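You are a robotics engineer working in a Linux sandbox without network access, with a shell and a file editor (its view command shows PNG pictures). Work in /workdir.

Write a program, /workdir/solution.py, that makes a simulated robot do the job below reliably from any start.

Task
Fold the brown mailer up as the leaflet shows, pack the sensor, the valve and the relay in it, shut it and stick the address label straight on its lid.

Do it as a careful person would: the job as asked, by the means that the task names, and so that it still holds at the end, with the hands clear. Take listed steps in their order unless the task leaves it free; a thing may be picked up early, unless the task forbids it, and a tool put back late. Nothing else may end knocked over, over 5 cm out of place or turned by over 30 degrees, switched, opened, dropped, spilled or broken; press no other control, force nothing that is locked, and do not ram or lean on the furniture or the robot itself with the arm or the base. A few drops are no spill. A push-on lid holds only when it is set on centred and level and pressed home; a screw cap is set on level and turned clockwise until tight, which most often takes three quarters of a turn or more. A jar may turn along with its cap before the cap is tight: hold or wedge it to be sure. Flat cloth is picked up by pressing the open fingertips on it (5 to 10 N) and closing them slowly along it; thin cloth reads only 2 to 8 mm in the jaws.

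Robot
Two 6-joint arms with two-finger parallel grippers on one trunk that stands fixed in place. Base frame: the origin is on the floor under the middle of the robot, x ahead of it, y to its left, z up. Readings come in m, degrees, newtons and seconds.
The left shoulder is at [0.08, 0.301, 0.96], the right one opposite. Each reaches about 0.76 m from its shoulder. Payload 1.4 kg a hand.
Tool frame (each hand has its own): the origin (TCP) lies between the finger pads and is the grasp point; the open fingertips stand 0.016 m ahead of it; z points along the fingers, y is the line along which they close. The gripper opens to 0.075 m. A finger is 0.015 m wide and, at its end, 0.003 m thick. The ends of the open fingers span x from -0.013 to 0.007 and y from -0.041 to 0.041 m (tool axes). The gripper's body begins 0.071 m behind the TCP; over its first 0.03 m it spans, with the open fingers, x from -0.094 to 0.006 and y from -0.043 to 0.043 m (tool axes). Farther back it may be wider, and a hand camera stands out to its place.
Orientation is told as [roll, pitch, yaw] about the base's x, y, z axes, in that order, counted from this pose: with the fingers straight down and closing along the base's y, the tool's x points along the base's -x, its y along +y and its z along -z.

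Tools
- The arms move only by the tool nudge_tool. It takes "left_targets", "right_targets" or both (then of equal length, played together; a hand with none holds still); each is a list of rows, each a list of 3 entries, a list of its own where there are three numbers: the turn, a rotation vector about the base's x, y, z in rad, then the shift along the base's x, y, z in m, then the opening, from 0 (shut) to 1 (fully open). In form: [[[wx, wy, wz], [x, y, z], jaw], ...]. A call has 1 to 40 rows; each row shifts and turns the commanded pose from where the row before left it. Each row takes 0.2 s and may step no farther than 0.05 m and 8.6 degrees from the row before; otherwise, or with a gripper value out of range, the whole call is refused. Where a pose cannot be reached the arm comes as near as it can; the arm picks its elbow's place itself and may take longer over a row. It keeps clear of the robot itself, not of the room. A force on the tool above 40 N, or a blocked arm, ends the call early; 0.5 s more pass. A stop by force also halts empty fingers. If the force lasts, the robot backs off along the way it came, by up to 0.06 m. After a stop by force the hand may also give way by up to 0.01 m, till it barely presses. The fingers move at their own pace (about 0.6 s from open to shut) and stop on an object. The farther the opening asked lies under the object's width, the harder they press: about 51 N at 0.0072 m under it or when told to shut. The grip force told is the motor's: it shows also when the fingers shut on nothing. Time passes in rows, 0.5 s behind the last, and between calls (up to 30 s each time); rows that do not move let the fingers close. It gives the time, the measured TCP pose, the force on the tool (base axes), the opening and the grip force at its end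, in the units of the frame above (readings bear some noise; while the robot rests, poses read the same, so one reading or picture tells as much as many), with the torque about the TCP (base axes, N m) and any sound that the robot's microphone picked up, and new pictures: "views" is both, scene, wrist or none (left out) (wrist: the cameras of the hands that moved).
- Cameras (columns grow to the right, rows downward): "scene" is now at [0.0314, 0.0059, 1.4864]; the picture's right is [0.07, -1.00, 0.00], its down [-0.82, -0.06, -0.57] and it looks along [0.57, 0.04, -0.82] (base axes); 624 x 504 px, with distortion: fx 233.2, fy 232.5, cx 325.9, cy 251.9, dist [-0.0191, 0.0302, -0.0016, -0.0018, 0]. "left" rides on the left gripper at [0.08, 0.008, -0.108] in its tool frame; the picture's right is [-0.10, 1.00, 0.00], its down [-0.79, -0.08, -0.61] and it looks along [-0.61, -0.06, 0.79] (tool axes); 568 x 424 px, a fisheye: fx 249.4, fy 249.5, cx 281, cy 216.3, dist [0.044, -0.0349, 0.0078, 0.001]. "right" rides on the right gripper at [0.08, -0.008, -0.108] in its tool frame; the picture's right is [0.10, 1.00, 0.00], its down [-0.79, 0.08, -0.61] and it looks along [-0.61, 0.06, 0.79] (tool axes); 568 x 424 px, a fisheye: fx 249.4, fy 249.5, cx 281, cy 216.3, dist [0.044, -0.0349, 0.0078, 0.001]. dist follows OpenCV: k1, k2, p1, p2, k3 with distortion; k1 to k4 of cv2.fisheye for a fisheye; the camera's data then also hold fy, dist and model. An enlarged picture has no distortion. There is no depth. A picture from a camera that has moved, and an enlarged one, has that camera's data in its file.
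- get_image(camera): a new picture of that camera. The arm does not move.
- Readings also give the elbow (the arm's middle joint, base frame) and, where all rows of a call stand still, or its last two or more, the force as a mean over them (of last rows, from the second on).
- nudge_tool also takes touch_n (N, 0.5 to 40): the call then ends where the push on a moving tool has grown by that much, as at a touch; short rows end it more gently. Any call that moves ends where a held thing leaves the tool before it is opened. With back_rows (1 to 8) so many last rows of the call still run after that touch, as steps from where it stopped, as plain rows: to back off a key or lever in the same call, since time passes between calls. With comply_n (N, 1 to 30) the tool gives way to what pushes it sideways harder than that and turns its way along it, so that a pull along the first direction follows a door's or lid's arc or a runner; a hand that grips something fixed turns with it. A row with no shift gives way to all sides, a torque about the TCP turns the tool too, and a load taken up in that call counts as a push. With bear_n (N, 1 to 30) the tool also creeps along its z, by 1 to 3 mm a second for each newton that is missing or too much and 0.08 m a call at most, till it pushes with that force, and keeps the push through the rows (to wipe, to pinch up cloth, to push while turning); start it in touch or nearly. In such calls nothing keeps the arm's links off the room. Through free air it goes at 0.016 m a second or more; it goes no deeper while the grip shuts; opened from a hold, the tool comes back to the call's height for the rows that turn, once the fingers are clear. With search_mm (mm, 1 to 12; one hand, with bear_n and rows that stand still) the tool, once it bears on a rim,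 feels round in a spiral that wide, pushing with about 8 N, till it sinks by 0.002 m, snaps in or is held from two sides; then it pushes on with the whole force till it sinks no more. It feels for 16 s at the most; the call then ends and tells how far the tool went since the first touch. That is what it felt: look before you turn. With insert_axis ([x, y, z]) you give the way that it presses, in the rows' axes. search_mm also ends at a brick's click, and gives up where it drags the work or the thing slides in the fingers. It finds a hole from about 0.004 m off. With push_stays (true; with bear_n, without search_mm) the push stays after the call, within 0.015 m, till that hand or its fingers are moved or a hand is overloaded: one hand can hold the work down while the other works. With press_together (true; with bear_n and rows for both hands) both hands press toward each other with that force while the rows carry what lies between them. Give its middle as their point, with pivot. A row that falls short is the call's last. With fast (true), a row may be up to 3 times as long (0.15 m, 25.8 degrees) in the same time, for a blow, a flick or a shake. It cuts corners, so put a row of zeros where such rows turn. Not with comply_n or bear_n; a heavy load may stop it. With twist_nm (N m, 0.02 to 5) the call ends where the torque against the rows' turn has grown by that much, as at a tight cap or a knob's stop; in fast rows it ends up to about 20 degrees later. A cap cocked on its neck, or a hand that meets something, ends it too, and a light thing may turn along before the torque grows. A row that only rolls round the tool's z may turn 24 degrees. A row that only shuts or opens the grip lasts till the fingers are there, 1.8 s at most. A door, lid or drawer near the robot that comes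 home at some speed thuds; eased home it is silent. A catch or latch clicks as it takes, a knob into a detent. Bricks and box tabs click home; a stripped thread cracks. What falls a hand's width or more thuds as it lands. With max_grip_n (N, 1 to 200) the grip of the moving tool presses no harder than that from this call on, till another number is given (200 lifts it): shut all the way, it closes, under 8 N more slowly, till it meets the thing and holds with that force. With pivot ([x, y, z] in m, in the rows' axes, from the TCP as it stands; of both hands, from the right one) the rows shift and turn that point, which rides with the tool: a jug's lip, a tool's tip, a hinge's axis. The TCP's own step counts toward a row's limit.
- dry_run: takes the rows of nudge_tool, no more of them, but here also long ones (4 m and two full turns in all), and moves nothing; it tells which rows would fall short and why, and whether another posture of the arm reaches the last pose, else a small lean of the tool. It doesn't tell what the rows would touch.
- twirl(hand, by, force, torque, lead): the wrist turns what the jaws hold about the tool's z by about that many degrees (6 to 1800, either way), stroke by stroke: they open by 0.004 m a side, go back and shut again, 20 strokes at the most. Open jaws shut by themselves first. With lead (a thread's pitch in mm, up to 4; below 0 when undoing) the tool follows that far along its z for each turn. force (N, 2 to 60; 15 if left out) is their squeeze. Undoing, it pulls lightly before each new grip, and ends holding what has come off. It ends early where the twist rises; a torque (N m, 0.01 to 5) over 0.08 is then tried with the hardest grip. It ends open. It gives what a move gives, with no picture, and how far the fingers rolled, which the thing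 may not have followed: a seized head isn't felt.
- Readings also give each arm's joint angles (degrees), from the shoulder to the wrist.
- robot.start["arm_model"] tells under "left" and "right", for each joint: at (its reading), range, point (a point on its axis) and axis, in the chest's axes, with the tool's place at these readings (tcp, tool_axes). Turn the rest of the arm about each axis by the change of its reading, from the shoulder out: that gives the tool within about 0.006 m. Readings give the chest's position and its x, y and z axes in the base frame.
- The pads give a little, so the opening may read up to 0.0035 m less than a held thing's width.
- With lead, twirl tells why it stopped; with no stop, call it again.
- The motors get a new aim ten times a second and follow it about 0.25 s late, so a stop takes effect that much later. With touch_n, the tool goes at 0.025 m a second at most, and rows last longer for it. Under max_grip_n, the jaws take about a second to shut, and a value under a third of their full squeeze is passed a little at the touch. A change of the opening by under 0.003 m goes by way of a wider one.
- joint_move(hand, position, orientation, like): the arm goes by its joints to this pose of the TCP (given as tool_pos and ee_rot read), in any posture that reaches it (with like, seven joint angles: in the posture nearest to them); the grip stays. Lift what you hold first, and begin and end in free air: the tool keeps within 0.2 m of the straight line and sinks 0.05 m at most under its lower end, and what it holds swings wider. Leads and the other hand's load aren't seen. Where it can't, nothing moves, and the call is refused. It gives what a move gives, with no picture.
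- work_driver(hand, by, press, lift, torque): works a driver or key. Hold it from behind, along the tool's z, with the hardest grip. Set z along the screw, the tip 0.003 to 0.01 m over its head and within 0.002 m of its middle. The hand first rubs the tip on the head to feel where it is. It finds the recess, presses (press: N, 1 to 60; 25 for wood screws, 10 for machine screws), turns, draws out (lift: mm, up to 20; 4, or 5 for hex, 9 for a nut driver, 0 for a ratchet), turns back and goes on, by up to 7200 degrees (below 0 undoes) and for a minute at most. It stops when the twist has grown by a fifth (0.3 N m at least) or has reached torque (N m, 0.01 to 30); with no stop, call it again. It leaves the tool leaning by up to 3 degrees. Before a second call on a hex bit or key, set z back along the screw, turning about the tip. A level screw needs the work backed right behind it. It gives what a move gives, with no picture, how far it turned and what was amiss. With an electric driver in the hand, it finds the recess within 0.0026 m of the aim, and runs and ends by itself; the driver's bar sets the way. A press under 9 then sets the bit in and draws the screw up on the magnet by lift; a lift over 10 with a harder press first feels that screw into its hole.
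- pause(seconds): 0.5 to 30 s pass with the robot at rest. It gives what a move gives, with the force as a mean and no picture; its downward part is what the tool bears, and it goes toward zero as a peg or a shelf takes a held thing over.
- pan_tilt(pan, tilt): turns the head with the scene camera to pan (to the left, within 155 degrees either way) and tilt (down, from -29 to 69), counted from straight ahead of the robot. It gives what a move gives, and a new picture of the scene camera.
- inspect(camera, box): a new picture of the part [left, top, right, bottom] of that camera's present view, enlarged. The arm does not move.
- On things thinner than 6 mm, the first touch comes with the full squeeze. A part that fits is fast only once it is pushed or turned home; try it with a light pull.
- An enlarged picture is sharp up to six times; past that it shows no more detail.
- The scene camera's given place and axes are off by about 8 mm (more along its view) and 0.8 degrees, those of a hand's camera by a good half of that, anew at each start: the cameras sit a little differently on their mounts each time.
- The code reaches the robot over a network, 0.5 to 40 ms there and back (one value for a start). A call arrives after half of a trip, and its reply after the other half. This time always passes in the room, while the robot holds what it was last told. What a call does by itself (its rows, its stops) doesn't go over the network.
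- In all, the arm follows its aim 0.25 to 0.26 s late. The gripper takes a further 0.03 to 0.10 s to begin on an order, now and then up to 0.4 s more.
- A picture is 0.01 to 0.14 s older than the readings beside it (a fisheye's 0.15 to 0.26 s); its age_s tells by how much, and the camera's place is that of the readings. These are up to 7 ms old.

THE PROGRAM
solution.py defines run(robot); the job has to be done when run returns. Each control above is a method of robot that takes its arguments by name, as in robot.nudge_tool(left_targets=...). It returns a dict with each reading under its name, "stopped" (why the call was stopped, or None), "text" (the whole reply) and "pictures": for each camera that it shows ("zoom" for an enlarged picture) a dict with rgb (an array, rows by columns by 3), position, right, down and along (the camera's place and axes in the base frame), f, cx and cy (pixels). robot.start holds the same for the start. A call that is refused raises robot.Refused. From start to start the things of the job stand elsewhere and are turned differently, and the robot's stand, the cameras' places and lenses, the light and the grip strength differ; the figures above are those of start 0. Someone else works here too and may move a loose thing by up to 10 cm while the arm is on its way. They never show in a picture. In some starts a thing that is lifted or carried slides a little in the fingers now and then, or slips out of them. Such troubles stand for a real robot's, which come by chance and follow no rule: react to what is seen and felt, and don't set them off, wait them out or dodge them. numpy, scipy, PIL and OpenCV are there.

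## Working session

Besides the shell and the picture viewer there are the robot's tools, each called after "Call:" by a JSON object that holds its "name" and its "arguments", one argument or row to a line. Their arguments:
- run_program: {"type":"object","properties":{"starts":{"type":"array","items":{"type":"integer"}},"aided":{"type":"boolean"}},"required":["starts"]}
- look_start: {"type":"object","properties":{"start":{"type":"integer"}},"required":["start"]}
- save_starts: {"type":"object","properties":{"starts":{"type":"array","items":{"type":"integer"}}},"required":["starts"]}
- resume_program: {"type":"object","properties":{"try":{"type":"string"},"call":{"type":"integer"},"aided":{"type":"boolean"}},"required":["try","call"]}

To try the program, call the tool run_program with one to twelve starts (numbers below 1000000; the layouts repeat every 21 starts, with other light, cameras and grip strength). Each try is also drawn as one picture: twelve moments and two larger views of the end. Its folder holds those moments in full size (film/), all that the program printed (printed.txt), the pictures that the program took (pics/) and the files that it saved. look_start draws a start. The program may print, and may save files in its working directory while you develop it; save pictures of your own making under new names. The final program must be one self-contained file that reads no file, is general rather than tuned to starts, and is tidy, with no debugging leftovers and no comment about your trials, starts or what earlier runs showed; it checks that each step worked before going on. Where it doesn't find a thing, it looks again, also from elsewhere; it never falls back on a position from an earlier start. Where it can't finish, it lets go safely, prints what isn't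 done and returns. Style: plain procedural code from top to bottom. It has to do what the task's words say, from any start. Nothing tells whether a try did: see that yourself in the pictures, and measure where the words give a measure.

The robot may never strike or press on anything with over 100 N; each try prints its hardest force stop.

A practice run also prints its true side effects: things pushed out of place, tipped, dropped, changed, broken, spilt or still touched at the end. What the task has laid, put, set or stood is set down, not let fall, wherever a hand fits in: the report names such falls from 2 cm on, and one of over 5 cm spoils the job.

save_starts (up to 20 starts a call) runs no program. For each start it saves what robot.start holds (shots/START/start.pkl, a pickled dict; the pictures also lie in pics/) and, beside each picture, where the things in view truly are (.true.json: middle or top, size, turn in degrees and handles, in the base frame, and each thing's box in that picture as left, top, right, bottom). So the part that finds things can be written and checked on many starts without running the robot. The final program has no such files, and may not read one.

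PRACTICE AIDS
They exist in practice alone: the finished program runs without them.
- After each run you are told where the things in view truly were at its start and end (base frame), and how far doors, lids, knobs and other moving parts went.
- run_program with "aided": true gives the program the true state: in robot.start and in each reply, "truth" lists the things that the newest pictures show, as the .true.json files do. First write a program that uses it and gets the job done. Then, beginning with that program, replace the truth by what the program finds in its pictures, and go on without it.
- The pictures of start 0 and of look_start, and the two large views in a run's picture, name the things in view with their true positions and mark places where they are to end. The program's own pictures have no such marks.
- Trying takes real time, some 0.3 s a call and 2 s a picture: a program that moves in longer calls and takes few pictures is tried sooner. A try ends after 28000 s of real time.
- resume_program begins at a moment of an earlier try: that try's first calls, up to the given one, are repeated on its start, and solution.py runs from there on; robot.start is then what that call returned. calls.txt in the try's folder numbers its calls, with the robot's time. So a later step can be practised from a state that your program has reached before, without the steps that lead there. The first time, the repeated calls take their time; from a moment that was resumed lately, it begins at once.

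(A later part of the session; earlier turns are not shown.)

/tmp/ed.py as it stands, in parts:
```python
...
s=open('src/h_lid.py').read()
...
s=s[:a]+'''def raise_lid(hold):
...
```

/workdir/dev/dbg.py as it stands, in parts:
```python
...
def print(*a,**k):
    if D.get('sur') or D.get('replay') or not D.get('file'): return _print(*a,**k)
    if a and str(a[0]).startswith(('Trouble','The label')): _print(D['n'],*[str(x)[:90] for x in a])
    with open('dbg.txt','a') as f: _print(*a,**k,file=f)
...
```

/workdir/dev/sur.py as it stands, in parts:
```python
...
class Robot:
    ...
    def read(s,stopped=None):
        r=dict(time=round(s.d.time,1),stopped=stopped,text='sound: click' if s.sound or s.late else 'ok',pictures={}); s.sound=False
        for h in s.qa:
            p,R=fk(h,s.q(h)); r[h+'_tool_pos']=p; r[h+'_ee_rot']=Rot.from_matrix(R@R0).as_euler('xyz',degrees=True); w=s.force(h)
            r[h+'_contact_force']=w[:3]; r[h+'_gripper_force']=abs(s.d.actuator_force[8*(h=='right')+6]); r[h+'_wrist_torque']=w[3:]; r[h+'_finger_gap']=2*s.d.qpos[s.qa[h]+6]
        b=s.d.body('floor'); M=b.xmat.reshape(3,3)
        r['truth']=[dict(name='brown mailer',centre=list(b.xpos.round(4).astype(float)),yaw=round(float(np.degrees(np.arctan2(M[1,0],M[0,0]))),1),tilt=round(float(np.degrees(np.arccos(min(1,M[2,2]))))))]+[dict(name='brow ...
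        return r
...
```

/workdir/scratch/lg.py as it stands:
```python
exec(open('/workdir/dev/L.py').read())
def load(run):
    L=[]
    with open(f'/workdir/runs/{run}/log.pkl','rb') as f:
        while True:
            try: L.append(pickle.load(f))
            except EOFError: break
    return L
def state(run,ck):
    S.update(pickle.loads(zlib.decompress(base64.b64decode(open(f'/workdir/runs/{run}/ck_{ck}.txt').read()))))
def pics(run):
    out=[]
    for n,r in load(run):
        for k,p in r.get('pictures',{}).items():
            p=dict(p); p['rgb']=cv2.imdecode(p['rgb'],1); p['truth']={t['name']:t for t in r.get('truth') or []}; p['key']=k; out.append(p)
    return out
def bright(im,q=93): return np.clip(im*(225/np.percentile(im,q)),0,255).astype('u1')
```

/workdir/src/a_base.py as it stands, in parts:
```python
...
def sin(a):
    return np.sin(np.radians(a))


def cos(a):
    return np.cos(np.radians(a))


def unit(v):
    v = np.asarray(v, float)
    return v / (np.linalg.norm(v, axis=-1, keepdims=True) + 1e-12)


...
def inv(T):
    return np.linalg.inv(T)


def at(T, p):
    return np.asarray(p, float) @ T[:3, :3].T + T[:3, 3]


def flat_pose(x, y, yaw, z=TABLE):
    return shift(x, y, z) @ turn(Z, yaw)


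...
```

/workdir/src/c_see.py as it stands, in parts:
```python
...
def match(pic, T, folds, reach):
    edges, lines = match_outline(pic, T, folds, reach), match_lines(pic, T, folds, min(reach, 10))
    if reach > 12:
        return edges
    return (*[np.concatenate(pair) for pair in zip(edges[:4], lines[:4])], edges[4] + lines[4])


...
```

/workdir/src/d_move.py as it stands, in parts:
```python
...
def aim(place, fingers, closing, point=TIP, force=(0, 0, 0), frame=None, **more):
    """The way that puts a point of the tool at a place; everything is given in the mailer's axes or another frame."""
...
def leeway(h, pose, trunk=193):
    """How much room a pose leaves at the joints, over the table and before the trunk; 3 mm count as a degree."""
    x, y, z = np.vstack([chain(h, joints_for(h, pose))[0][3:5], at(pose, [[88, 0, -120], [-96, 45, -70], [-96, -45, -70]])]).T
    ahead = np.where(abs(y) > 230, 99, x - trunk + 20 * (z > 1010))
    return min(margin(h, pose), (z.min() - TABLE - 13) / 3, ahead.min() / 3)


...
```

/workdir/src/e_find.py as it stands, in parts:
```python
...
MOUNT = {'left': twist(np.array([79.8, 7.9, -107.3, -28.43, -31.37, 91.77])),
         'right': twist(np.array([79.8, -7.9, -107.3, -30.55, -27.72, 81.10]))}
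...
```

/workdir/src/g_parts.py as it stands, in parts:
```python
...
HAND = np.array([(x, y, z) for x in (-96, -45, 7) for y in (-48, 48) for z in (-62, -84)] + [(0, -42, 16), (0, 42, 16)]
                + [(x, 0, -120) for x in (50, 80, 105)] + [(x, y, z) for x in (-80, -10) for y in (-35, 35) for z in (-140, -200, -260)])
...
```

```bash
cd /workdir && for s in 231 235 247 248 242; do echo $s; sed -n '/pinch (np/,$p' runs/077_start$s/dbg.txt | cut -d'|' -f1 | head -14| cut -c1-170; grep -a -B2 "pinch (np" runs/077_start$s/dbg.txt | head -2| cut -d'|' -f1; done; cat dev/dbg.py
```

```text
231
[415] pinch (np.float64(72.5), (0, -1), 39, 39) 
[418] label [ 512.  -187.2  819.4] -21.4 [-1.4 -4.5  4.4  0.1 -0.9 -1.4] 80 
[422]  r at [184.7  86.1  90.1] miss [-5.   9.1 10.7] rot [ 1.7 -0.8 -0.6] F [-1.9 -2.4  3.6] gap 0.4 grip 40
[426] label [ 514.8 -180.   819.6] -21.7 [ 0.   7.8  0.2 -0.   0.  -0.3] 1 
[427] look  [-0.   0.1  0.3] {} 0.84 
[431]  r at [  9.2  -3.5 140.3] miss [-0.7  0.4 -1.8] rot [-0.5 -1.2 -0.1] F [ 2.6 -1.7  0.6] gap 0.4 grip 40
[433] look left [-1.2  1.1 -0.4] [-0.3 -0.3 -0.8  0.1  0.3  0.1] 0.96 
[433] label [428.4  11.5 852.5] 1.3 [ 8.1 15.5 -0.  -0.2 -0.4  0.6] 38 
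[433] in hand [-16.    5.6  -5.9] [6.  1.3 0. ] (array([  6.,  22., 111.]), 3.0, 46) 
[435]  r at [  8.9 -30.   83.5] miss [-2.5  2.4  3.5] rot [ 0.2 -0.3 -0.5] F [-0.4  0.6  1.5] gap 0.4 grip 41
[436] laid 
[456] lid 88.0 
[458] look left [-0.8 -0.2 -0. ] [ 0.2 -1.3 -6.4 -0.8  0.9  0.2] 0.91 
[458] lid 87.94081963642424 88.00424573828937 84.9993753590063 
[412] label [393.3  -5.6 808. ] 0.7 [-13.7   0.   -0.   -0.   -0.    0.1] 20 
[415] label [ 514.8 -183.5  815. ] -20.0 [-2.2 -0.2  0.   0.  -0.  -2. ] 80 
235
[511] pinch (np.float64(71.44303453799566), (-15, -1), 24, 39) 
[514] label [ 589.1 -431.3  818. ] 27.9 [ 8.  -2.7  3.   0.2  0.7  0.9] 69 
[519]  r at [431.5 148.8  84.6] miss [0.2 3.1 6.6] rot [1.3 0.1 0.7] F [-1.  -2.1  2.1] gap 0.1 grip 53
[523] label [ 593.5 -423.6  819.1] 32.5 [ 7.5  4.8  1.2 -0.  -0.   4.6] 5 
[524] look  [-0.  -0.1  0. ] {} 0.55 
[528]  r at [ 18.3  -5.7 145.4] miss [-1.2  0.2  0.9] rot [-0.4  0.1 -0.4] F [ 2.2 -2.3  0. ] gap 0.1 grip 53
[530] look left [-4.1  1.8 -0.4] [-0.4 -1.  -0.9 -0.3  0.3  0.2] 0.85 
[530] label [416.4 -18.4 860.6] 1.7 [-3.7 14.9 -0.7 -0.1 -0.  -0.1] 39 
[530] in hand [-14.8  -3.    2.3] [6.5 4.3 0. ] (array([  6.5,  12.8, 120. ]), 0.0, 49) 
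[532]  r at [ 22.1 -24.5  90.4] miss [-1.7  2.8 10.4] rot [ 1.4  0.4 -0.6] F [-0.8  0.1  2.7] gap 0.1 grip 52
[533] laid 
[553] lid 88.0 
[555] look left [-1.5  1.7 -0.8] [-0.1 -0.1 -0.6  0.2  0.2  0. ] 0.82 
[555] lid 87.22943156812877 86.51365730061609 85.0 
[508] label [388.6 -38.5 808. ] 5.9 [-15.2   0.   -0.   -0.   -0.    3.7] 20 
[511] label [ 580.8 -432.6  815. ] 27.0 [-1.7  1.5  0.  -0.  -0.  -3. ] 80 
247
[487] pinch (np.float64(72.5), (0, -1), 39, 39) 
[490] label [ 531.7 -228.6  819. ] -25.4 [-4.2 -6.6  4.   0.  -0.9 -1.5] 80 
[494]  r at [221.3 107.6  89.6] miss [-4.  10.9 10.6] rot [ 2.  -0.1 -0.1] F [ 0.4 -1.7  2.2] gap 0.2 grip 55
[498] label [ 535.7 -220.2  819.2] -23.7 [ 0.   9.3  0.2 -0.  -0.   1.7] 1 
[499] look  [-0.   0.1 -0. ] {} 0.82 
[503]  r at [ 11.3  -2.1 141.4] miss [ 1.4 -0.5  0.4] rot [-0.2 -0.6 -0. ] F [ 3.2 -2.6  0.6] gap 0.2 grip 55
[505] look left [ 0.6  0.6 -0.2] [-0.1  0.2 -0.9  0.2  0.  -0.1] 0.96 
[505] label [435.6   4.  851.7] -5.5 [ 9.3 12.1 -0.1  0.  -0.4 -2.9] 30 
[505] in hand [-9.8  6.3 -6.7] [ 5.5 -0.7  0. ] (array([  8.2,  23.3, 112. ]), 2.0, 46) 
[507]  r at [  8.4 -27.   84.9] miss [-1.   2.9  4.9] rot [ 0.5  0.2 -0.4] F [-0.2  0.4  2.6] gap 0.2 grip 55
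[508] laid 
[528] lid 88.0 
[530] look left [-1.6  0.3 -0.2] [-0.  -0.1 -0.8 -0.   0.1  0. ] 0.98 
[530] lid 87.80795708832443 85.48961252607668 84.99912489850492 
[484] label [400.4  -6.9 808. ] -0.2 [-13.1   0.   -0.   -0.   -0.    0.6] 20 
[487] label [ 538.2 -224.3  815. ] -23.9 [-2.  -2.3  0.  -0.  -0.   0.1] 80 
248
[440] pinch (np.float64(80.0), (0, -1), 24, 39) 
[443] label [ 486.4 -494.   820.1] -15.3 [ 1.3 -2.4  5.1  0.1 -1.3  0.7] 80 
[449]  r at [461.1   2.3  85. ] miss [-0.7  0.1  4.9] rot [ 1.1 -0.6  0.3] F [-0.2  0.8  1.4] gap 0.3 grip 50
[453] label [ 495.4 -500.5  820.5] -25.8 [ 10.4  -3.9   0.5   0.   -0.1 -10.5] 7 
[454] look  [ 0.1 -0.1 -0. ] {} 0.86 
[458]  r at [ 18.9  -8.1 145.2] miss [ 1.6  1.  -1. ] rot [-0.7 -0.9  0.2] F [ 1.4 -1.9  0.3] gap 0.3 grip 50
[460] look left [-2.7  2.2 -0.3] [-0.5 -0.7  0.7 -0.5  0.2 -0.1] 0.86 
[460] label [438.3 -39.4 858.7] 3.9 [ 0.1  0.5  1.  -0.1 -0.2 -0.3] 33 
[460] in hand [-0.3  0.9  0.7] [6.8 3.2 0. ] (array([ 19.6,  17.4, 119. ]), 0.0, 46) 
[462]  r at [ 21.7 -33.2  80.8] miss [1.5 2.1 0.8] rot [-0.7 -0.1  0.3] F [-1.2  1.5  1.4] gap 0.3 grip 50
[463] laid 
[483] lid 88.0 
[485] look left [-1.4  1.5  0.1] [-0.1 -0.1 -0.1 -0.3  0.1 -0.1] 0.91 
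[485] lid 88.30870291500986 85.96566061048095 84.99951328463557 
[437] label [408.2 -44.8 808. ] 5.2 [-13.1   0.   -0.   -0.   -0.    0.6] 20 
[440] label [ 485.8 -491.4  815. ] -16.0 [-3.5 -2.6  0.  -0.  -0.   2. ] 66 
242
[459] pinch (np.float64(78.5), (0, -1), 24, 42) 
[462] label [ 494.8 -392.   822. ] -25.7 [-5.2 -5.9  7.   0.5 -0.9 -1.9] 80 
[466]  r at [366.1  64.4  86.8] miss [0.9 2.4 4.8] rot [ 1.5 -0.7 -0.8] F [-0.9 -1.9  2.4] gap 0.1 grip 56
[470] label [ 498.3 -395.8  822.5] -38.8 [  4.8  -1.9   0.5   0.1  -0.  -13.1] 11 
[471] look  [ 0.1  0.1 -0. ] {} 0.82 
[475]  r at [ 17.9  -6.3 146.4] miss [ 0.2 -0.9 -0.7] rot [-0.  -1.2 -0.3] F [ 1.9 -1.   0.3] gap 0.1 grip 56
[477] look left [ 0.3 -0.  -0.5] [ 0.   0.1  0.5 -0.2  0.   0.3] 0.91 
[477] label [417.3 -24.3 856.8] 4.4 [ 1.8  8.5 -2.6 -0.  -0.1  2.6] 34 
[477] in hand [-10.6  -0.8  -2.9] [ 4.8 -0.2  0. ] (array([ 17.3,  14.7, 115. ]), 2.0, 49) 
[479]  r at [ 15.8 -28.1  85.4] miss [-1.8  1.9  5.4] rot [ 0.9 -0.7 -0.4] F [-0.5  0.8  1.6] gap 0.1 grip 56
[480] laid 
[500] lid 88.0 
[502] look left [-1.7  0.5 -0.1] [-0.  -0.1  1.1 -0.4  0.  -0. ] 0.98 
[502] lid 87.803038715132 89.76682015589579 84.9986960644759 
[456] label [386.5 -32.7 808. ] -5.8 [-15.4   0.   -0.    0.   -0.   -6.5] 13 
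[459] label [ 501.9 -388.7  815. ] -23.8 [-2.6 -1.9  0.   0.  -0.   0.2] 76 
def overlay(pic,T,folds,up=1):
    im=cv2.resize(pic['rgb'],None,fx=up,fy=up,interpolation=cv2.INTER_CUBIC); im=np.clip(im*(225/np.percentile(im,95)),0,255).astype('u1').copy(); poses=panel_poses(folds)
    for name,(rim,_) in RIMS.items():
        p=project(pic,at(T@poses[name],rim.mean(0))); cv2.polylines(im,[(np.clip((p+.5)*up-.5,-3000,3000)*8).astype('i4')],True,(255,0,255),1,cv2.LINE_AA,3)
    for p in match(pic,T,folds,3)[2]: cv2.circle(im,tuple(((p+.5)*up).astype(int)),1,(0,255,0),-1)
    return im
def sheet(I,cols=3,w=None,out='/workdir/scratch/m.png'):
    w=w or I[0].shape[1]; h=int(w*I[0].shape[0]/I[0].shape[1]); I=[cv2.resize(i,(w,h),interpolation=cv2.INTER_AREA) for i in I]; I+=[I[0]*0]*(-len(I)%cols)
    cv2.imwrite(out,np.vstack([np.hstack(I[i:i+cols]) for i in range(0,len(I),cols)])[...,::-1])
import pickle,zlib,base64,traceback,time
np.set_printoptions(precision=1,suppress=True,linewidth=200)
D=dict(n=0,k=0,truth={})
_call=call
def call(name,**kw):
    r=_call(name,**kw); D['n']+=1
    if not D.get('sur') and not D.get('replay'):
        with open('log.pkl','ab') as f: pickle.dump((name,{**r,'pictures':{k:{**p,'rgb':cv2.imencode('.png',p['rgb'])[1]} for k,p in (r.get('pictures') or {}).items()}}),f)
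    if r.get('truth'): D['truth']={t['name'].replace('brown mailer ',''):t for t in r['truth']}; D['tn']=D['n']
    ex=[l for l in r.get('text','').split('\n') if l and name=='nudge_tool' and not l.startswith(('left_','right_','time','chest','head','left joint','right joint','stops so far'))]
    if ex: print('  !',D['n'],ex)
    return r
_ov=overlay
def debug(*a,overlay=None):
    print('[%d]'%D['n'],*a,end='')
    if overlay and 'rgb' in overlay[0]:
        cv2.imwrite('o%03d.jpg'%D['n'],_ov(*overlay)[...,::-1])
        pickle.dump(({k:v for k,v in overlay[0].items() if k not in('brown','pale','warm','valid','red')},*overlay[1:]),open('o%03d.pkl'%D['n'],'wb'))
    print(' '+truths() if D.get('tn')==D['n'] else '')
def truths():
    T=D['truth']; o=' '.join('%s=%.0f'%(k.replace('left ','L').replace('right ','R').replace(' wall','').replace(' ',''),v['now']) for k,v in T.items() if abs(v.get('now',0))>0.7)
    if 'brown mailer' in T: t=T['brown mailer']; o+=' box%s y%.0f t%d'%(at(inv(S['box']),np.array(t['centre'])*1000).round(0),wrap(t['yaw']-heading(S['box'])),t['tilt'])
    return '| '+o
def rep(h,tag=''):
    print('[%d]'%D['n'],tag,h[0],'at',where(h),'miss',miss(h),'rot',S['box'][:3,:3].T@rotvec(tool_pose(h)@inv(S[h]['way']['pose'])),'F',S['box'][:3,:3].T@S['reply'][h+'_contact_force'],'gap %.1f grip %.0f'%(gap(h),S['reply'][h+'_gripper_force']))
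def peek(tag='',cam='scene',c=(0,0,30),half=170):
    if D.get('sur'): call('inspect')
    elif cam=='scene': p=enlarged(at(S['box'],c),half)
    else: p=picture(cam)
    debug(tag)
    if not D.get('sur') and not D.get('replay'): cv2.imwrite('o%03d.jpg'%D['n'],np.clip(p['rgb'][...,::-1]*(225/np.percentile(p['rgb'],95)),0,255).astype("u1"))
def checkpoint(name):
    st={k:v for k,v in S.items() if k not in('robot','reply','view','picture')}; st['view']={k:(v if k!='rgb' else np.zeros(v.shape,'u1')) for k,v in S['view'].items() if k not in('brown','pale','warm','valid','red')}
    st['reply']={k:v for k,v in S['reply'].items() if k not in('pictures','truth')}
    open('ck_%s.txt'%name,'w').write(base64.b64encode(zlib.compress(pickle.dumps(st))).decode()); print('CHECKPOINT',name,'call',D['n'],'t',S['reply']['time'])
    open('ck_%s.n'%name,'w').write(str(D['n']))
def restore(robot):
    t,n=STATE[min(STATE,key=lambda t:abs(t-robot.start['time']))]; S.update(pickle.loads(zlib.decompress(base64.b64decode(t)))); S['robot']=robot; D['n']=n
_print=print
def print(*a,**k):
    if D.get('sur') or D.get('replay') or not D.get('file'): return _print(*a,**k)
    if a and str(a[0]).startswith(('Trouble','The label')): _print(D['n'],*[str(x)[:90] for x in a])
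    with open('dbg.txt','a') as f: _print(*a,**k,file=f)
def parts_truth():
    T=D['truth']; b=T.get('brown mailer')
    if not b: return ''
    B=flat_pose(b['centre'][0]*1000,b['centre'][1]*1000,b['yaw'])
    return [(k[0],at(inv(B),np.array(T[k]['centre'])*1000).round().tolist(),round(wrap(T[k]['yaw']-b['yaw'])),round(T[k]['tilt'])) for k in PARTS if k in T and np.linalg.norm(np.subtract(T[k]['centre'],b['centre']))<0.15]

_move=move
def move(step=30,rest=0,options=None,**ways):
    for h,ws in ways.items():
        m=min((margin(h,w['pose']),i) for i,w in enumerate(ws))
        if m[0]<-1: print('  margin',D['n']+1,h,round(m[0]),m[1],joints_for(h,ws[m[1]]['pose']).round())
    return _move(step,rest,options,**ways)

def label_truth():
    T=D['truth']; b=T.get('brown mailer'); l=[v for k,v in T.items() if 'label' in k and 'feed' not in k]
    if not b or not l: return ''
    return at(inv(flat_pose(b['centre'][0]*1000,b['centre'][1]*1000,b['yaw'])),np.array(l[0]['centre'])*1000),round(wrap(l[0]['yaw']-b['yaw'],90),1),l[0].get('tilt')
PEEK=False
```

```bash
cd /workdir && python3 - <<'EOF'
import cv2,numpy as np,re,glob
I=[]
for d in sorted(glob.glob('runs/077_start*'))[:6]:
    n=re.findall(r'\[(\d+)\] laid',open(d+'/dbg.txt').read())[0]
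    I.append(cv2.resize(cv2.imread(d+'/o%s.jpg'%n),(500,400)))
cv2.imwrite('scratch/m.png',np.vstack([np.hstack(I[:3]),np.hstack(I[3:])]))
EOF
cat dev/L.py; sed -n '/^def picture/,/^def scene_x/p' src/*.py | head -60; sed -n '/^def view_lid/,/^def /p' src/h_lid.py; grep -n "^HAND" -A3 src/*.py; grep -n "def unhindered" -A22 src/*.py
```

```text
import glob,pickle,time,sys,json
for f in sorted(glob.glob('/workdir/src/[a-y]_*.py'))+['/workdir/dev/dbg.py']: exec(compile(open(f).read(),f,'exec'))
np.set_printoptions(precision=2,suppress=True,linewidth=200)
def picture(camera):
    call('pause', seconds=0.5)
    return prepare(dict(call('get_image', camera=camera)['pictures'][camera]))


def scene_camera(pic):
    return camera_pose(pic) @ S['scene']


def hand_camera(h):
    return tool_pose(h) @ S[h]['mount']


def enlarged(place, half):
    """An enlarged picture of what the scene camera sees round a place."""
    view = S['view']
    p = at(inv(scene_camera(view)), place)
    u, v = project(view, p)
    size = view['f'] * half / p[2]
    height, width = view['rgb'].shape[:2]
    box = np.clip([u - size, v - 0.8 * size, u + size, v + 0.8 * size], 0, [width - 1, height - 1] * 2)
    return prepare(dict(call('inspect', camera='scene', box=[int(b) for b in box])['pictures']['zoom']))


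def from_above(pic, camera, image, height=0, scale=3):
    """An image of a camera laid on the table's plane; rows run along x and columns along y, scale mm each."""
    x, y = np.mgrid[100:900:scale, -700:700:scale].astype(float)
    return sample(image, project(pic, at(inv(camera), np.stack([x, y, np.full_like(x, TABLE + height)], -1))))


def find_blank(pic):
    """The pose of the flat blank, by trying its shape at every turn."""
    brown = from_above(pic, scene_camera(pic), pic['brown'], scale=5)
    brown = np.pad(2 * brown - 1, 70, constant_values=-1)
    best = (-1e9, None)
    for yaw in range(0, 360, 4):
        shape = np.zeros((141, 141), np.float32)
        for _, _, _, outline in PANELS.values():
            corners = np.array(outline) @ turn(Z, yaw)[:2, :2].T / 5 + 70
            cv2.fillPoly(shape, [np.round(corners[:, ::-1]).astype(np.int32)], 1)
        _, score, _, (j, i) = cv2.minMaxLoc(cv2.matchTemplate(brown, shape, cv2.TM_CCORR))
        if score / shape.sum() > best[0]:
            best = (score / shape.sum(), flat_pose(100 + 5 * i, -700 + 5 * j, yaw))
    return best[1] if best[0] > 0.3 else None


def fit_mount(h, pic):
    """The hand camera's place on the hand, from the open fingertips in front of the card."""
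    rgb = pic['rgb'].astype(np.float32)
    red = rgb[..., 0] - 0.8 * rgb[..., 2]
    t = np.r_[np.arange(0.1, 0.95, 0.07), 1.3, 1.5, 1.7, np.arange(3.1, 3.95, 0.07)]
    edge = np.column_stack([np.interp(t, range(5), c) for c in FINGER_EDGE.T])
    ahead = np.column_stack([np.interp(t + 0.01, range(5), c) for c in FINGER_EDGE.T])
    edge, ahead = (np.vstack([e, e * [1, -1, 1]]) for e in (edge, ahead))
    v = np.zeros(3)

    def pixels(v, points=edge):
        return project(pic, at(inv(shift(v) @ MOUNT[h]), points))

    for reach in (14, 10, 5, 3, 3):
def view_lid():
    """Measures from the side how far the lid is shut, and where the box stands for the left hand."""
    def folds(lid):
        return {**S['folds'], 'lid': lid + 90 - fold('back'), 'tuck': 85 if lid > 66 else 52}

    travel(left=[aim([-125, 0, 170], X - Z, Y, jaw=OPEN)])
    pic = without_fingers('left')
    T, worth = inv(hand_camera('left')) @ S['box'], (pic['brown'] - 0.4) * pic['valid']
    S['folds'] = folds(max(range(10, 92, 3), key=lambda lid: (mailer_mask(pic, T, panel_poses(folds(lid))) * worth).sum()))
    debug('lid', lid_angle())
    look('left', 6, dict(back=3, lid=5, tuck=6))
    debug('lid', lid_angle(), fold('back'), fold('tuck'))
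    S['left']['local'] = np.zeros(6)


def see_lid():
src/g_parts.py:169:HAND = np.array([(x, y, z) for x in (-96, -45, 7) for y in (-48, 48) for z in (-62, -84)] + [(0, -42, 16), (0, 42, 16)]
src/g_parts.py-170-                + [(x, 0, -120) for x in (50, 80, 105)] + [(x, y, z) for x in (-80, -10) for y in (-35, 35) for z in (-140, -200, -260)])
src/g_parts.py-171-GRIP = 13.5  # how high over its foot a part is gripped
src/g_parts.py-172-SLOTS = {'valve': (-48, 8, 19), 'relay': (48, 6, -19), 'sensor': (0, 6, 0)}  # where each lies in the box, and how the hand leans there
src/g_parts.py:180:def unhindered(h, ways):
src/g_parts.py-181-    """Whether a hand passes these ways clear of the standing box, the feeder, the leaflet and what stands beside the table."""
src/g_parts.py-182-    path = [ways[0]] + [w for a, b in zip(ways, ways[1:]) for w in between(h, a, {**b, 'free': True}, 45)]
src/g_parts.py-183-    points = np.vstack([at(w['pose'], HAND) for w in path])
src/g_parts.py-184-    x, y, z = at(inv(S['box']), points).T
src/g_parts.py-185-    near_box = (abs(x) < 105) & (abs(y) < 72) & (z < 85) | (abs(x) < 150) & (y > 50) & (y < 110) & (z < 260)
src/g_parts.py-186-    crowded = (S['room'][cell(points)] < 6) & (z < np.where(points[:, 0] > S['front'] + 480, 300, 90))
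src/g_parts.py-187-    beside = (points[:, 1] > S['edge'] + 20) & (points[:, 0] > S['front'] + 160) & (z < 260)
src/g_parts.py-188-    return all(leeway(h, w['pose']) > 4 for w in ways) and not np.any(crowded | beside | near_box & (S['folds'].get('back', 0) > 45))
src/g_parts.py-189-
src/g_parts.py-190-
src/g_parts.py-191-def route_to(goal, slant):
src/g_parts.py-192-    """The ways that take a held part over its place; into the box they lead over the left wall."""
src/g_parts.py-193-    if goal[2, 3] < TABLE + 1:
src/g_parts.py-194-        return [gripping(goal, slant, 60)]
src/g_parts.py-195-    across = at(inv(S['box']), goal[:3, 3])[0]
src/g_parts.py-196-    return [gripping(S['box'] @ flat_pose(x, y, 90, 0), slant, 90) for x, y in ((-215, -10), (across, 0))]
src/g_parts.py-197-
src/g_parts.py-198-
src/g_parts.py-199-def plan_grip(name, goal):
src/g_parts.py-200-    """The hand, the part's pose as the jaws will turn it, and the slant, with which it can go to a goal; or None."""
src/g_parts.py-201-    boxed = goal[2, 3] > TABLE + 1
src/g_parts.py-202-    options = [(abs(skew) + abs(slant - (35 if boxed else 15)) / 2 + 25 * (spin % 180 > 0) + 60 * (h == 'right'), h, spin + skew, slant)
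```

View /workdir/scratch/m.png

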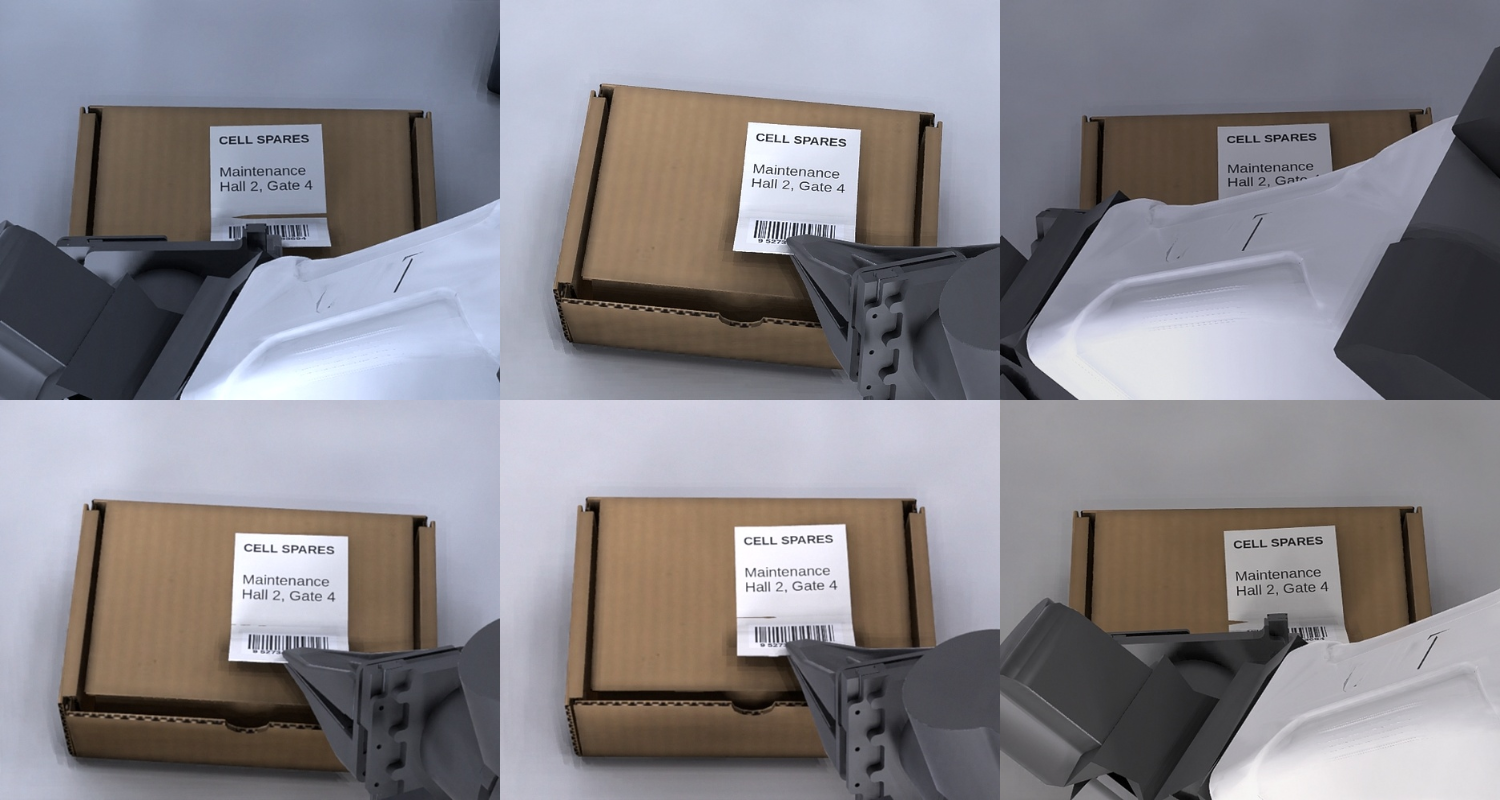

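```bash
cd /workdir && cat > scratch/t80.py <<'EOF'
exec(open('/workdir/scratch/lg.py').read())
state('077_start231','18')
res=[]
boxes=[flat_pose(x,y,yaw) for x,y,yaw in ((400,-27,-96),(400,-27,-84),(420,14,-86),(420,14,-94),(410,-10,-90))]
tgt=np.array([18,14,116.]); n=np.array([0,sin(44),cos(44)])
for tip in itertools.product((-110,-80,-50,-20),(60,90,120,150),(150,175,200)):
  for fx,fy in itertools.product((0.3,0.6,0.9,1.3),(0,-0.25,-0.5,-0.8,-1.1)):
    for c in (-40,-20,0,20,40):
      T=aim(tip,fx*X+fy*Y-Z,np.array([sin(c),cos(c),0]),frame=np.eye(4))['pose']
      C=T@MOUNT['left']; p=at(inv(C),tgt); d=np.linalg.norm(p)
      ax,ay=np.degrees(np.arctan2(p[0],p[2])),np.degrees(np.arctan2(p[1],p[2]))
      pb=at(inv(C),np.array([0,0,50.])); bx,by=np.degrees(np.arctan2(pb[0],pb[2])),np.degrees(np.arctan2(pb[1],pb[2]))
      if abs(ax)>25 or not -32<ay<-14 or by<-36: continue
      face=unit(C[:3,3]-tgt)@n
      if face<0.55: continue
      H=at(T,HAND); clear=np.linalg.norm(H-tgt,axis=1).min()
      if clear<85 or H[:,2].min()<100: continue
      m=min(leeway('left',B@T) for B in boxes)
      if m<5: continue
      res.append((face/d*1000,face,d,tip,fx,fy,c,ax,ay,bx,by,clear,m,H[:,1].max(),H[:,0].max()))
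res.sort(key=lambda r:-r[0])
print(len(res))
for r in res[:40]: print([round(float(x),2) if not isinstance(x,tuple) else x for x in r])
EOF
python3 scratch/t80.py; python3 - <<'EOF'
import glob,json
for f in sorted(glob.glob('/workdir/shots/*/pics/*scene*.true.json'))[:2]:
    j=json.load(open(f)); print([t['name'] for t in (j if isinstance(j,list) else j.get('things',[]))])
EOF
grep -n "def map_room" -A22 src/*.py
```

```text
20
[3.08, 0.72, 233.87, (-20, 60, 200), 0.9, -0.25, 40.0, -10.4, -18.91, -19.56, -30.73, 95.32, 6.22, 136.27, 7.59]
[2.95, 0.69, 234.23, (-20, 60, 200), 0.9, 0.0, 40.0, -13.7, -15.56, -23.78, -26.57, 88.65, 21.39, 115.57, 7.25]
[2.9, 0.69, 236.95, (-20, 60, 200), 0.6, 0.0, 20.0, -11.74, -15.39, -18.37, -27.3, 91.79, 20.38, 107.91, 30.71]
[2.87, 0.69, 240.31, (-20, 90, 200), 1.3, -0.25, 40.0, -19.44, -18.51, -29.4, -31.68, 98.53, 7.01, 158.7, -4.57]
[2.87, 0.64, 224.81, (-20, 60, 200), 1.3, -0.25, 40.0, -14.03, -21.87, -25.18, -35.19, 91.12, 16.18, 128.7, -4.57]
[2.82, 0.68, 240.23, (-20, 90, 200), 0.9, 0.0, 20.0, -20.51, -16.76, -27.93, -30.36, 96.25, 22.74, 138.16, 6.02]
[2.8, 0.67, 238.13, (-20, 90, 200), 1.3, 0.0, 40.0, -22.26, -15.25, -32.89, -28.13, 93.25, 24.56, 137.82, -8.34]
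[2.74, 0.62, 224.59, (-20, 60, 200), 1.3, 0.0, 40.0, -16.97, -19.23, -28.85, -32.09, 85.32, 26.04, 107.82, -8.34]
[2.71, 0.62, 228.79, (-20, 60, 200), 0.9, 0.0, 20.0, -14.15, -19.31, -22.42, -32.79, 89.65, 30.23, 108.16, 6.02]
[2.68, 0.62, 232.08, (-20, 60, 200), 0.6, 0.0, 0.0, -12.28, -18.71, -16.36, -32.01, 92.28, 16.35, 108.0, 22.19]
[2.48, 0.56, 227.31, (-20, 60, 200), 0.6, 0.0, -20.0, -11.72, -22.03, -12.33, -35.72, 94.64, 11.67, 134.42, 30.71]
[2.35, 0.58, 248.47, (-50, 60, 200), 1.3, -0.25, 40.0, -9.45, -20.25, -19.63, -32.4, 111.4, 10.16, 128.7, -34.57]
[2.33, 0.61, 261.18, (-50, 90, 200), 1.3, 0.0, 40.0, -17.78, -14.07, -27.78, -25.66, 112.14, 19.08, 137.82, -38.34]
[2.25, 0.6, 268.22, (-50, 120, 200), 1.3, 0.0, 20.0, -24.77, -16.39, -32.56, -30.24, 124.62, 19.22, 168.38, -44.45]
[2.23, 0.55, 248.9, (-50, 60, 200), 1.3, 0.0, 40.0, -12.71, -17.57, -23.64, -29.2, 105.64, 20.28, 107.82, -38.34]
[2.23, 0.56, 252.62, (-50, 60, 200), 0.9, 0.0, 20.0, -10.69, -16.21, -18.25, -28.76, 108.2, 28.0, 108.16, -23.98]
[2.22, 0.57, 254.86, (-50, 60, 200), 0.6, 0.0, 0.0, -10.33, -14.33, -14.09, -27.15, 108.15, 16.79, 108.0, -7.81]
[2.22, 0.57, 256.91, (-50, 90, 200), 0.9, 0.0, 0.0, -18.11, -18.21, -22.77, -32.18, 113.3, 17.16, 138.0, -30.82]
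[2.17, 0.55, 254.92, (-50, 90, 200), 1.3, 0.0, 20.0, -19.23, -18.45, -27.63, -32.31, 111.94, 28.55, 138.38, -44.45]
[1.89, 0.55, 292.53, (-80, 120, 200), 1.3, 0.0, 20.0, -21.24, -14.81, -28.42, -27.38, 144.37, 14.4, 168.38, -74.45]
['brown mailer', 'sensor', 'brown mailer inside', 'valve', 'relay', 'address label', 'brown mailer left inner wall', 'brown mailer left wall top', 'brown mailer left back ear', 'brown mailer left outer wall', 'brown mailer left lid wing', 'brown mailer left front ear', 'label feeder', 'brown mailer back wall', 'brown mailer lid', 'brown mailer front wall']
['brown mailer', 'sensor', 'brown mailer inside', 'valve', 'relay', 'address label', 'brown mailer left inner wall', 'brown mailer left wall top', 'brown mailer left outer wall', 'brown mailer left front ear', 'brown mailer left back ear', 'label feeder', 'brown mailer left lid wing', 'brown mailer front wall', 'brown mailer right inner wall', 'brown mailer back wall']
src/g_parts.py:42:def map_room(parts):
src/g_parts.py-43-    """How far each place is from the things on the table that are neither the blank nor a part."""
src/g_parts.py-44-    log = np.log(from_above(S['view'], scene_camera(S['view']), S['view']['rgb'].astype(np.float32).mean(2)) + 6)
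src/g_parts.py-45-    busy = abs(cv2.GaussianBlur(log, (0, 0), 1) - cv2.GaussianBlur(log, (0, 0), 2.5)) > 0.05
src/g_parts.py-46-    x, y = np.mgrid[100:900:3, -700:700:3]
src/g_parts.py-47-    busy &= (x > S['front'] + 20) & (y < S['edge'] - 20) & (y > S['edge'] - 970)
src/g_parts.py-48-    floor = np.mgrid[-230:231:6, -124:300:6].reshape(2, -1).T
src/g_parts.py-49-    floor = np.c_[floor, 0 * floor[:, 0]][FLAT[floor[:, 1] + 150, floor[:, 0] + 250] > 0]
src/g_parts.py-50-    busy &= ~spots(at(S['box'], floor), 20) & ~spots([p[:3, 3] for p in parts], 70)
src/g_parts.py-51-    busy |= np.maximum.accumulate(busy & (x > S['front'] + 460))
src/g_parts.py-52-    S['room'] = np.minimum(3 * cv2.distanceTransform((~busy).astype(np.uint8), cv2.DIST_L2, 5), 200).round()
src/g_parts.py-53-
src/g_parts.py-54-
src/g_parts.py-55-# ---------------------------------------------------------------- finding the parts
src/g_parts.py-56-# A part's own axes: the origin is on the table under the place to grip, x runs along it.
src/g_parts.py-57-
src/g_parts.py-58-# The height of each part, its width, and its patches from above: colour, middle, length and width.
src/g_parts.py-59-PARTS = {'valve': (18, 27, [('dark', 28, 28, 26), ('pale', -14, 56, 27)]),
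src/g_parts.py-60-         'relay': (21, 28, [('orange', -2.5, 30, 28), ('dark', 15, 5, 28)]),
src/g_parts.py-61-         'sensor': (17, 42, [('blue', 0, 50, 42), ('pale', 0, 37, 22)])}
src/g_parts.py-62-
src/g_parts.py-63-
src/g_parts.py-64-def colours(pic):
```

```bash
cd /workdir && cat > scratch/t81.py <<'EOF'
import re,glob
for d in sorted(glob.glob('/workdir/runs/077_start*')):
    out=[];cur={}
    for l in open(d+'/dbg.txt',errors='ignore'):
        if '|' in l:
            for k in ('back','front','tuckflap','lid'):
                m=re.search(r' %s=(-?\d+)'%k,l.split('|')[1])
                if m: cur[k]=m[1]
        m=re.match(r'CHECKPOINT (\d+)',l)
        if m and int(m[1])>=8:
            out.append('%s:%s/%s'%(m[1],cur.get('back','--'),cur.get('front','--'))); last=dict(cur); cur={}
    print(d[-3:],' '.join(out),last.get('tuckflap'),last.get('lid'))
EOF
python3 scratch/t81.py; sed -n '/^def on_rim/,/^def turn_tuck/p;/^def on_lid/,/^def view_lid/p' src/h_lid.py; grep -n "^def idle" -A28 src/d_move.py
```

```text
231 08:86/88 09:84/90 10:--/-- 11:84/-- 12:--/-- 13:--/-- 14:--/-- 15:--/-- 16:--/90 17:--/90 18:88/84 19:88/84 85 94
234 08:87/90 09:84/91 10:--/-- 11:--/-- 12:--/-- 13:84/-- 14:--/-- 15:--/-- 16:--/91 17:--/91 18:85/84 19:84/84 81 98
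235 08:88/88 09:84/91 10:--/-- 11:84/-- 12:--/-- 13:--/-- 14:--/-- 15:--/-- 16:--/91 17:--/91 18:90/85 19:90/85 87 92
238 08:87/89 09:84/91 10:--/-- 11:--/-- 12:--/-- 13:84/-- 14:--/-- 15:--/-- 16:--/91 17:--/91 18:86/84 19:85/84 82 97
239 08:87/89 09:84/90 10:--/-- 11:84/-- 12:--/-- 13:--/-- 14:--/-- 15:--/-- 16:--/90 17:--/90 18:84/90 19:84/90 81 98
242 08:87/88 09:84/90 10:--/-- 11:--/-- 12:84/-- 13:--/-- 14:--/-- 15:--/-- 16:--/91 17:--/91 18:89/88 19:88/88 86 94
243 08:87/90 09:84/91 10:--/-- 11:84/-- 12:84/-- 13:--/-- 14:--/-- 15:--/-- 16:--/91 17:--/91 18:85/89 19:84/89 81 98
246 08:87/90 09:84/91 10:--/-- 11:84/91 12:84/91 13:84/-- 14:--/-- 15:--/-- 16:--/90 17:--/90 18:90/87 19:89/87 86 93
247 08:87/90 09:84/91 10:--/-- 11:84/91 12:--/-- 13:84/91 14:--/-- 15:--/-- 16:--/90 17:--/90 18:86/88 19:86/88 82 97
248 08:86/90 09:84/91 10:--/-- 11:84/-- 12:84/91 13:84/91 14:--/-- 15:--/-- 16:--/90 17:--/91 18:87/87 19:86/87 82 96
250 08:88/90 09:84/90 10:--/-- 11:84/91 12:84/-- 13:--/-- 14:--/-- 15:--/-- 16:--/90 17:--/90 18:89/88 19:88/88 85 94
251 08:88/88 09:84/91 10:--/-- 11:--/-- 12:--/-- 13:84/91 14:--/-- 15:--/-- 16:--/91 17:--/91 18:85/85 19:85/85 81 98
def on_rim(h):
    """The way of shut fingers that hold the box down by the top of a side wall."""
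    s = SIDE[h]
    ahead = np.interp(S['box'][0, 3], [345, 390], [0, 0.25])
    return aim([-90 * s, -25, 69], [s * sin(42), ahead, -cos(42)], -X, [3, 2.5 * s, 16], -17 * Z, jaw=0)


def hold_rim():
    hold = on_rim('right')
    travel(right=[shifted(backed(hold, 70), -30 * Y, jaw=0), idle(hold, 10)])
    settle('right', close=1)
    move(step=8, right=[idle(hold), hold])
    return hold


def turn_tuck(hold):
def on_lid(lid, lean, force, jaw=OPEN):
    """The way of the rear fingertip on the lid, which pushes square to it."""
    T = inv(S['box']) @ panel('lid', lid)
    return astride(at(T, [25, 239 - CORNER, -0.5]), lean, [6, jaw / 2, 16], force * T[:3, 2], jaw)


def felt_lid():
    """The lid's angle, by where the left hand's rear fingertip lies on it."""
    _, y, z = where('left', [6, gap('left') / 2, 16]) - at(inv(S['box']) @ panel('lid', 60), [0, 124, 0])
    return np.degrees(np.arctan2(-y, z))


def tuck_in(hold):
    """Takes the corner of lid and tuck flap between the fingers, and swings it down till the flap is in the box."""
    lid, rest = lid_angle(), fold('tuck')
    first = on_corner(lid + 2, rest + 6)
    travel(left=[shifted(first, [-80, 0, 45], jaw=first['jaw']), shifted(first, [-10, 4, 30])])
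    move(step=10, left=[shifted(first, [0, 0, 4])])
    settle('left', close=2)
    trim = S['left']['trim'].copy()
    for angle, tuck in ((42, 59), (50, 72), (50, 88), (48, 101), (46, 110), (45, SQUEEZE)):  # the lid yields first, to spare friction
        push = 5.5 * max(min(tuck, TUCK) - rest, 0) / (TUCK - rest)
        w = on_corner(angle, tuck, push, np.interp(tuck, [74, SQUEEZE], [8, 4]), 0.8)
        pinned('left', hold, [w], 6)
        off = miss('left')
        S['left']['trim'][:3] -= S['box'][:3, :3] @ (0.4 * off + 0.4 * w['inward'] * (off @ w['inward']))
        debug('steer', off, S['box'][:3, :3].T @ S['left']['trim'][:3], 'in %.1f' % (off @ w['inward']), 'felt %.0f' % felt_lid())
    down = 1.8
    for _ in range(7):
        angle = min(felt_lid() + 9, 73)
        pinned('left', hold, [on_corner(angle, SQUEEZE, 4.5, down=down)], 6)
        debug('steer', miss('left'), 'down %.1f for %.0f' % (down, angle), 'felt %.0f' % felt_lid())
        if felt_lid() > 67:
            break
        down = np.clip(down + 0.13 * (angle - felt_lid()), 0.5, 8)
    require(felt_lid() > 63, 'the lid does not come down')
    rep('left'); peek('swing', c=(0, 20, 90), half=170)
    S['left']['trim'] = trim
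    push = max(3, down + 0.5)
    pinned('left', hold, [on_lid(73, 25, push, 56), on_lid(75, 8, push, 62), on_lid(79, -8, push + 1, 66)], 6)
    rep('left'); peek('let go', c=(0, 20, 90), half=170)
    require(miss('left')[2] < 25, 'the fingers are caught on the lid')


def raise_lid(hold):
    """Pushes a lid that hangs too low back up, by the edge of the tuck flap."""
    def on_edge(lid, push=0, off=0):
        edge = at(inv(S['box']) @ panel('tuck', lid), [-25, 299, CARD / 2])
        return aim(edge - off * Y, [0.6, 0.25, -1], Y, [0, 4, 0], push * (Y + 0.2 * Z), jaw=0)

    start = lid_angle()
    travel(left=[shifted(on_edge(start, 0, 14), [-30, 0, 60], jaw=0), on_edge(start, 0, 14)])
    pinned('left', hold, [on_edge(start, 1)] + [on_edge(a, 2) for a in np.linspace(start - 8, -20, 7)], 10)
    rep('left', 'raised'); peek('raised', c=(0, 20, 110), half=200)
    pinned('left', hold, [on_edge(0), on_edge(20, 0, 10), shifted(on_edge(30, 0, 20), -60 * X)], 15)
    lift(right=0)
    S['folds']['lid'] = 100 - fold('back')


def press_lid(hold):
    for force in (11, 17):
        pinned('left', hold, [on_lid(90, -10, 6, 66), on_lid(90, -10, force, 66)], 6)
        rep('left', 'pressed')
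        if where('left')[2] < 67:
            break
    lift(120, left=66, right=0)
    S['folds'].update(lid=181 - fold('back'), tuck=85)


def view_lid():
```

```bash
cd /workdir && python3 dev/pp.py 080_start279 3 530 593 594 595 598 607 610; cat src/z_run.py; sed -n '/^def idle/,/^def xx/p' src/d_move.py | head -70; grep -n "^def idle\|^def lift\|^def park\|^def backed\|^def pinned\|^SHUT" src/*.py
```

```text
def run(robot):
    begin(robot)
    for number, (_, *step) in enumerate(STEPS):
        if not attempt(*step):
            print('Not done:', ', '.join(what for what, *_ in STEPS[number:]))
            try:
                withdraw()
            except Exception as trouble:
                print('The hands are not clear:', trouble)
            return
    print('The mailer is folded, packed, shut and labelled.')
src/d_move.py:215:def parked(h):
src/f_fold.py:7:def park():
src/f_fold.py:21:def lift(height=70, **jaws):
src/f_fold.py:55:def idle(w, up=0, **more):
src/f_fold.py:60:def pinned(h, hold, ways, step=8):
src/h_lid.py:5:SHUT = 80  # from this angle on the lid counts as shut
src/h_lid.py:19:def backed(w, by, **more):
```

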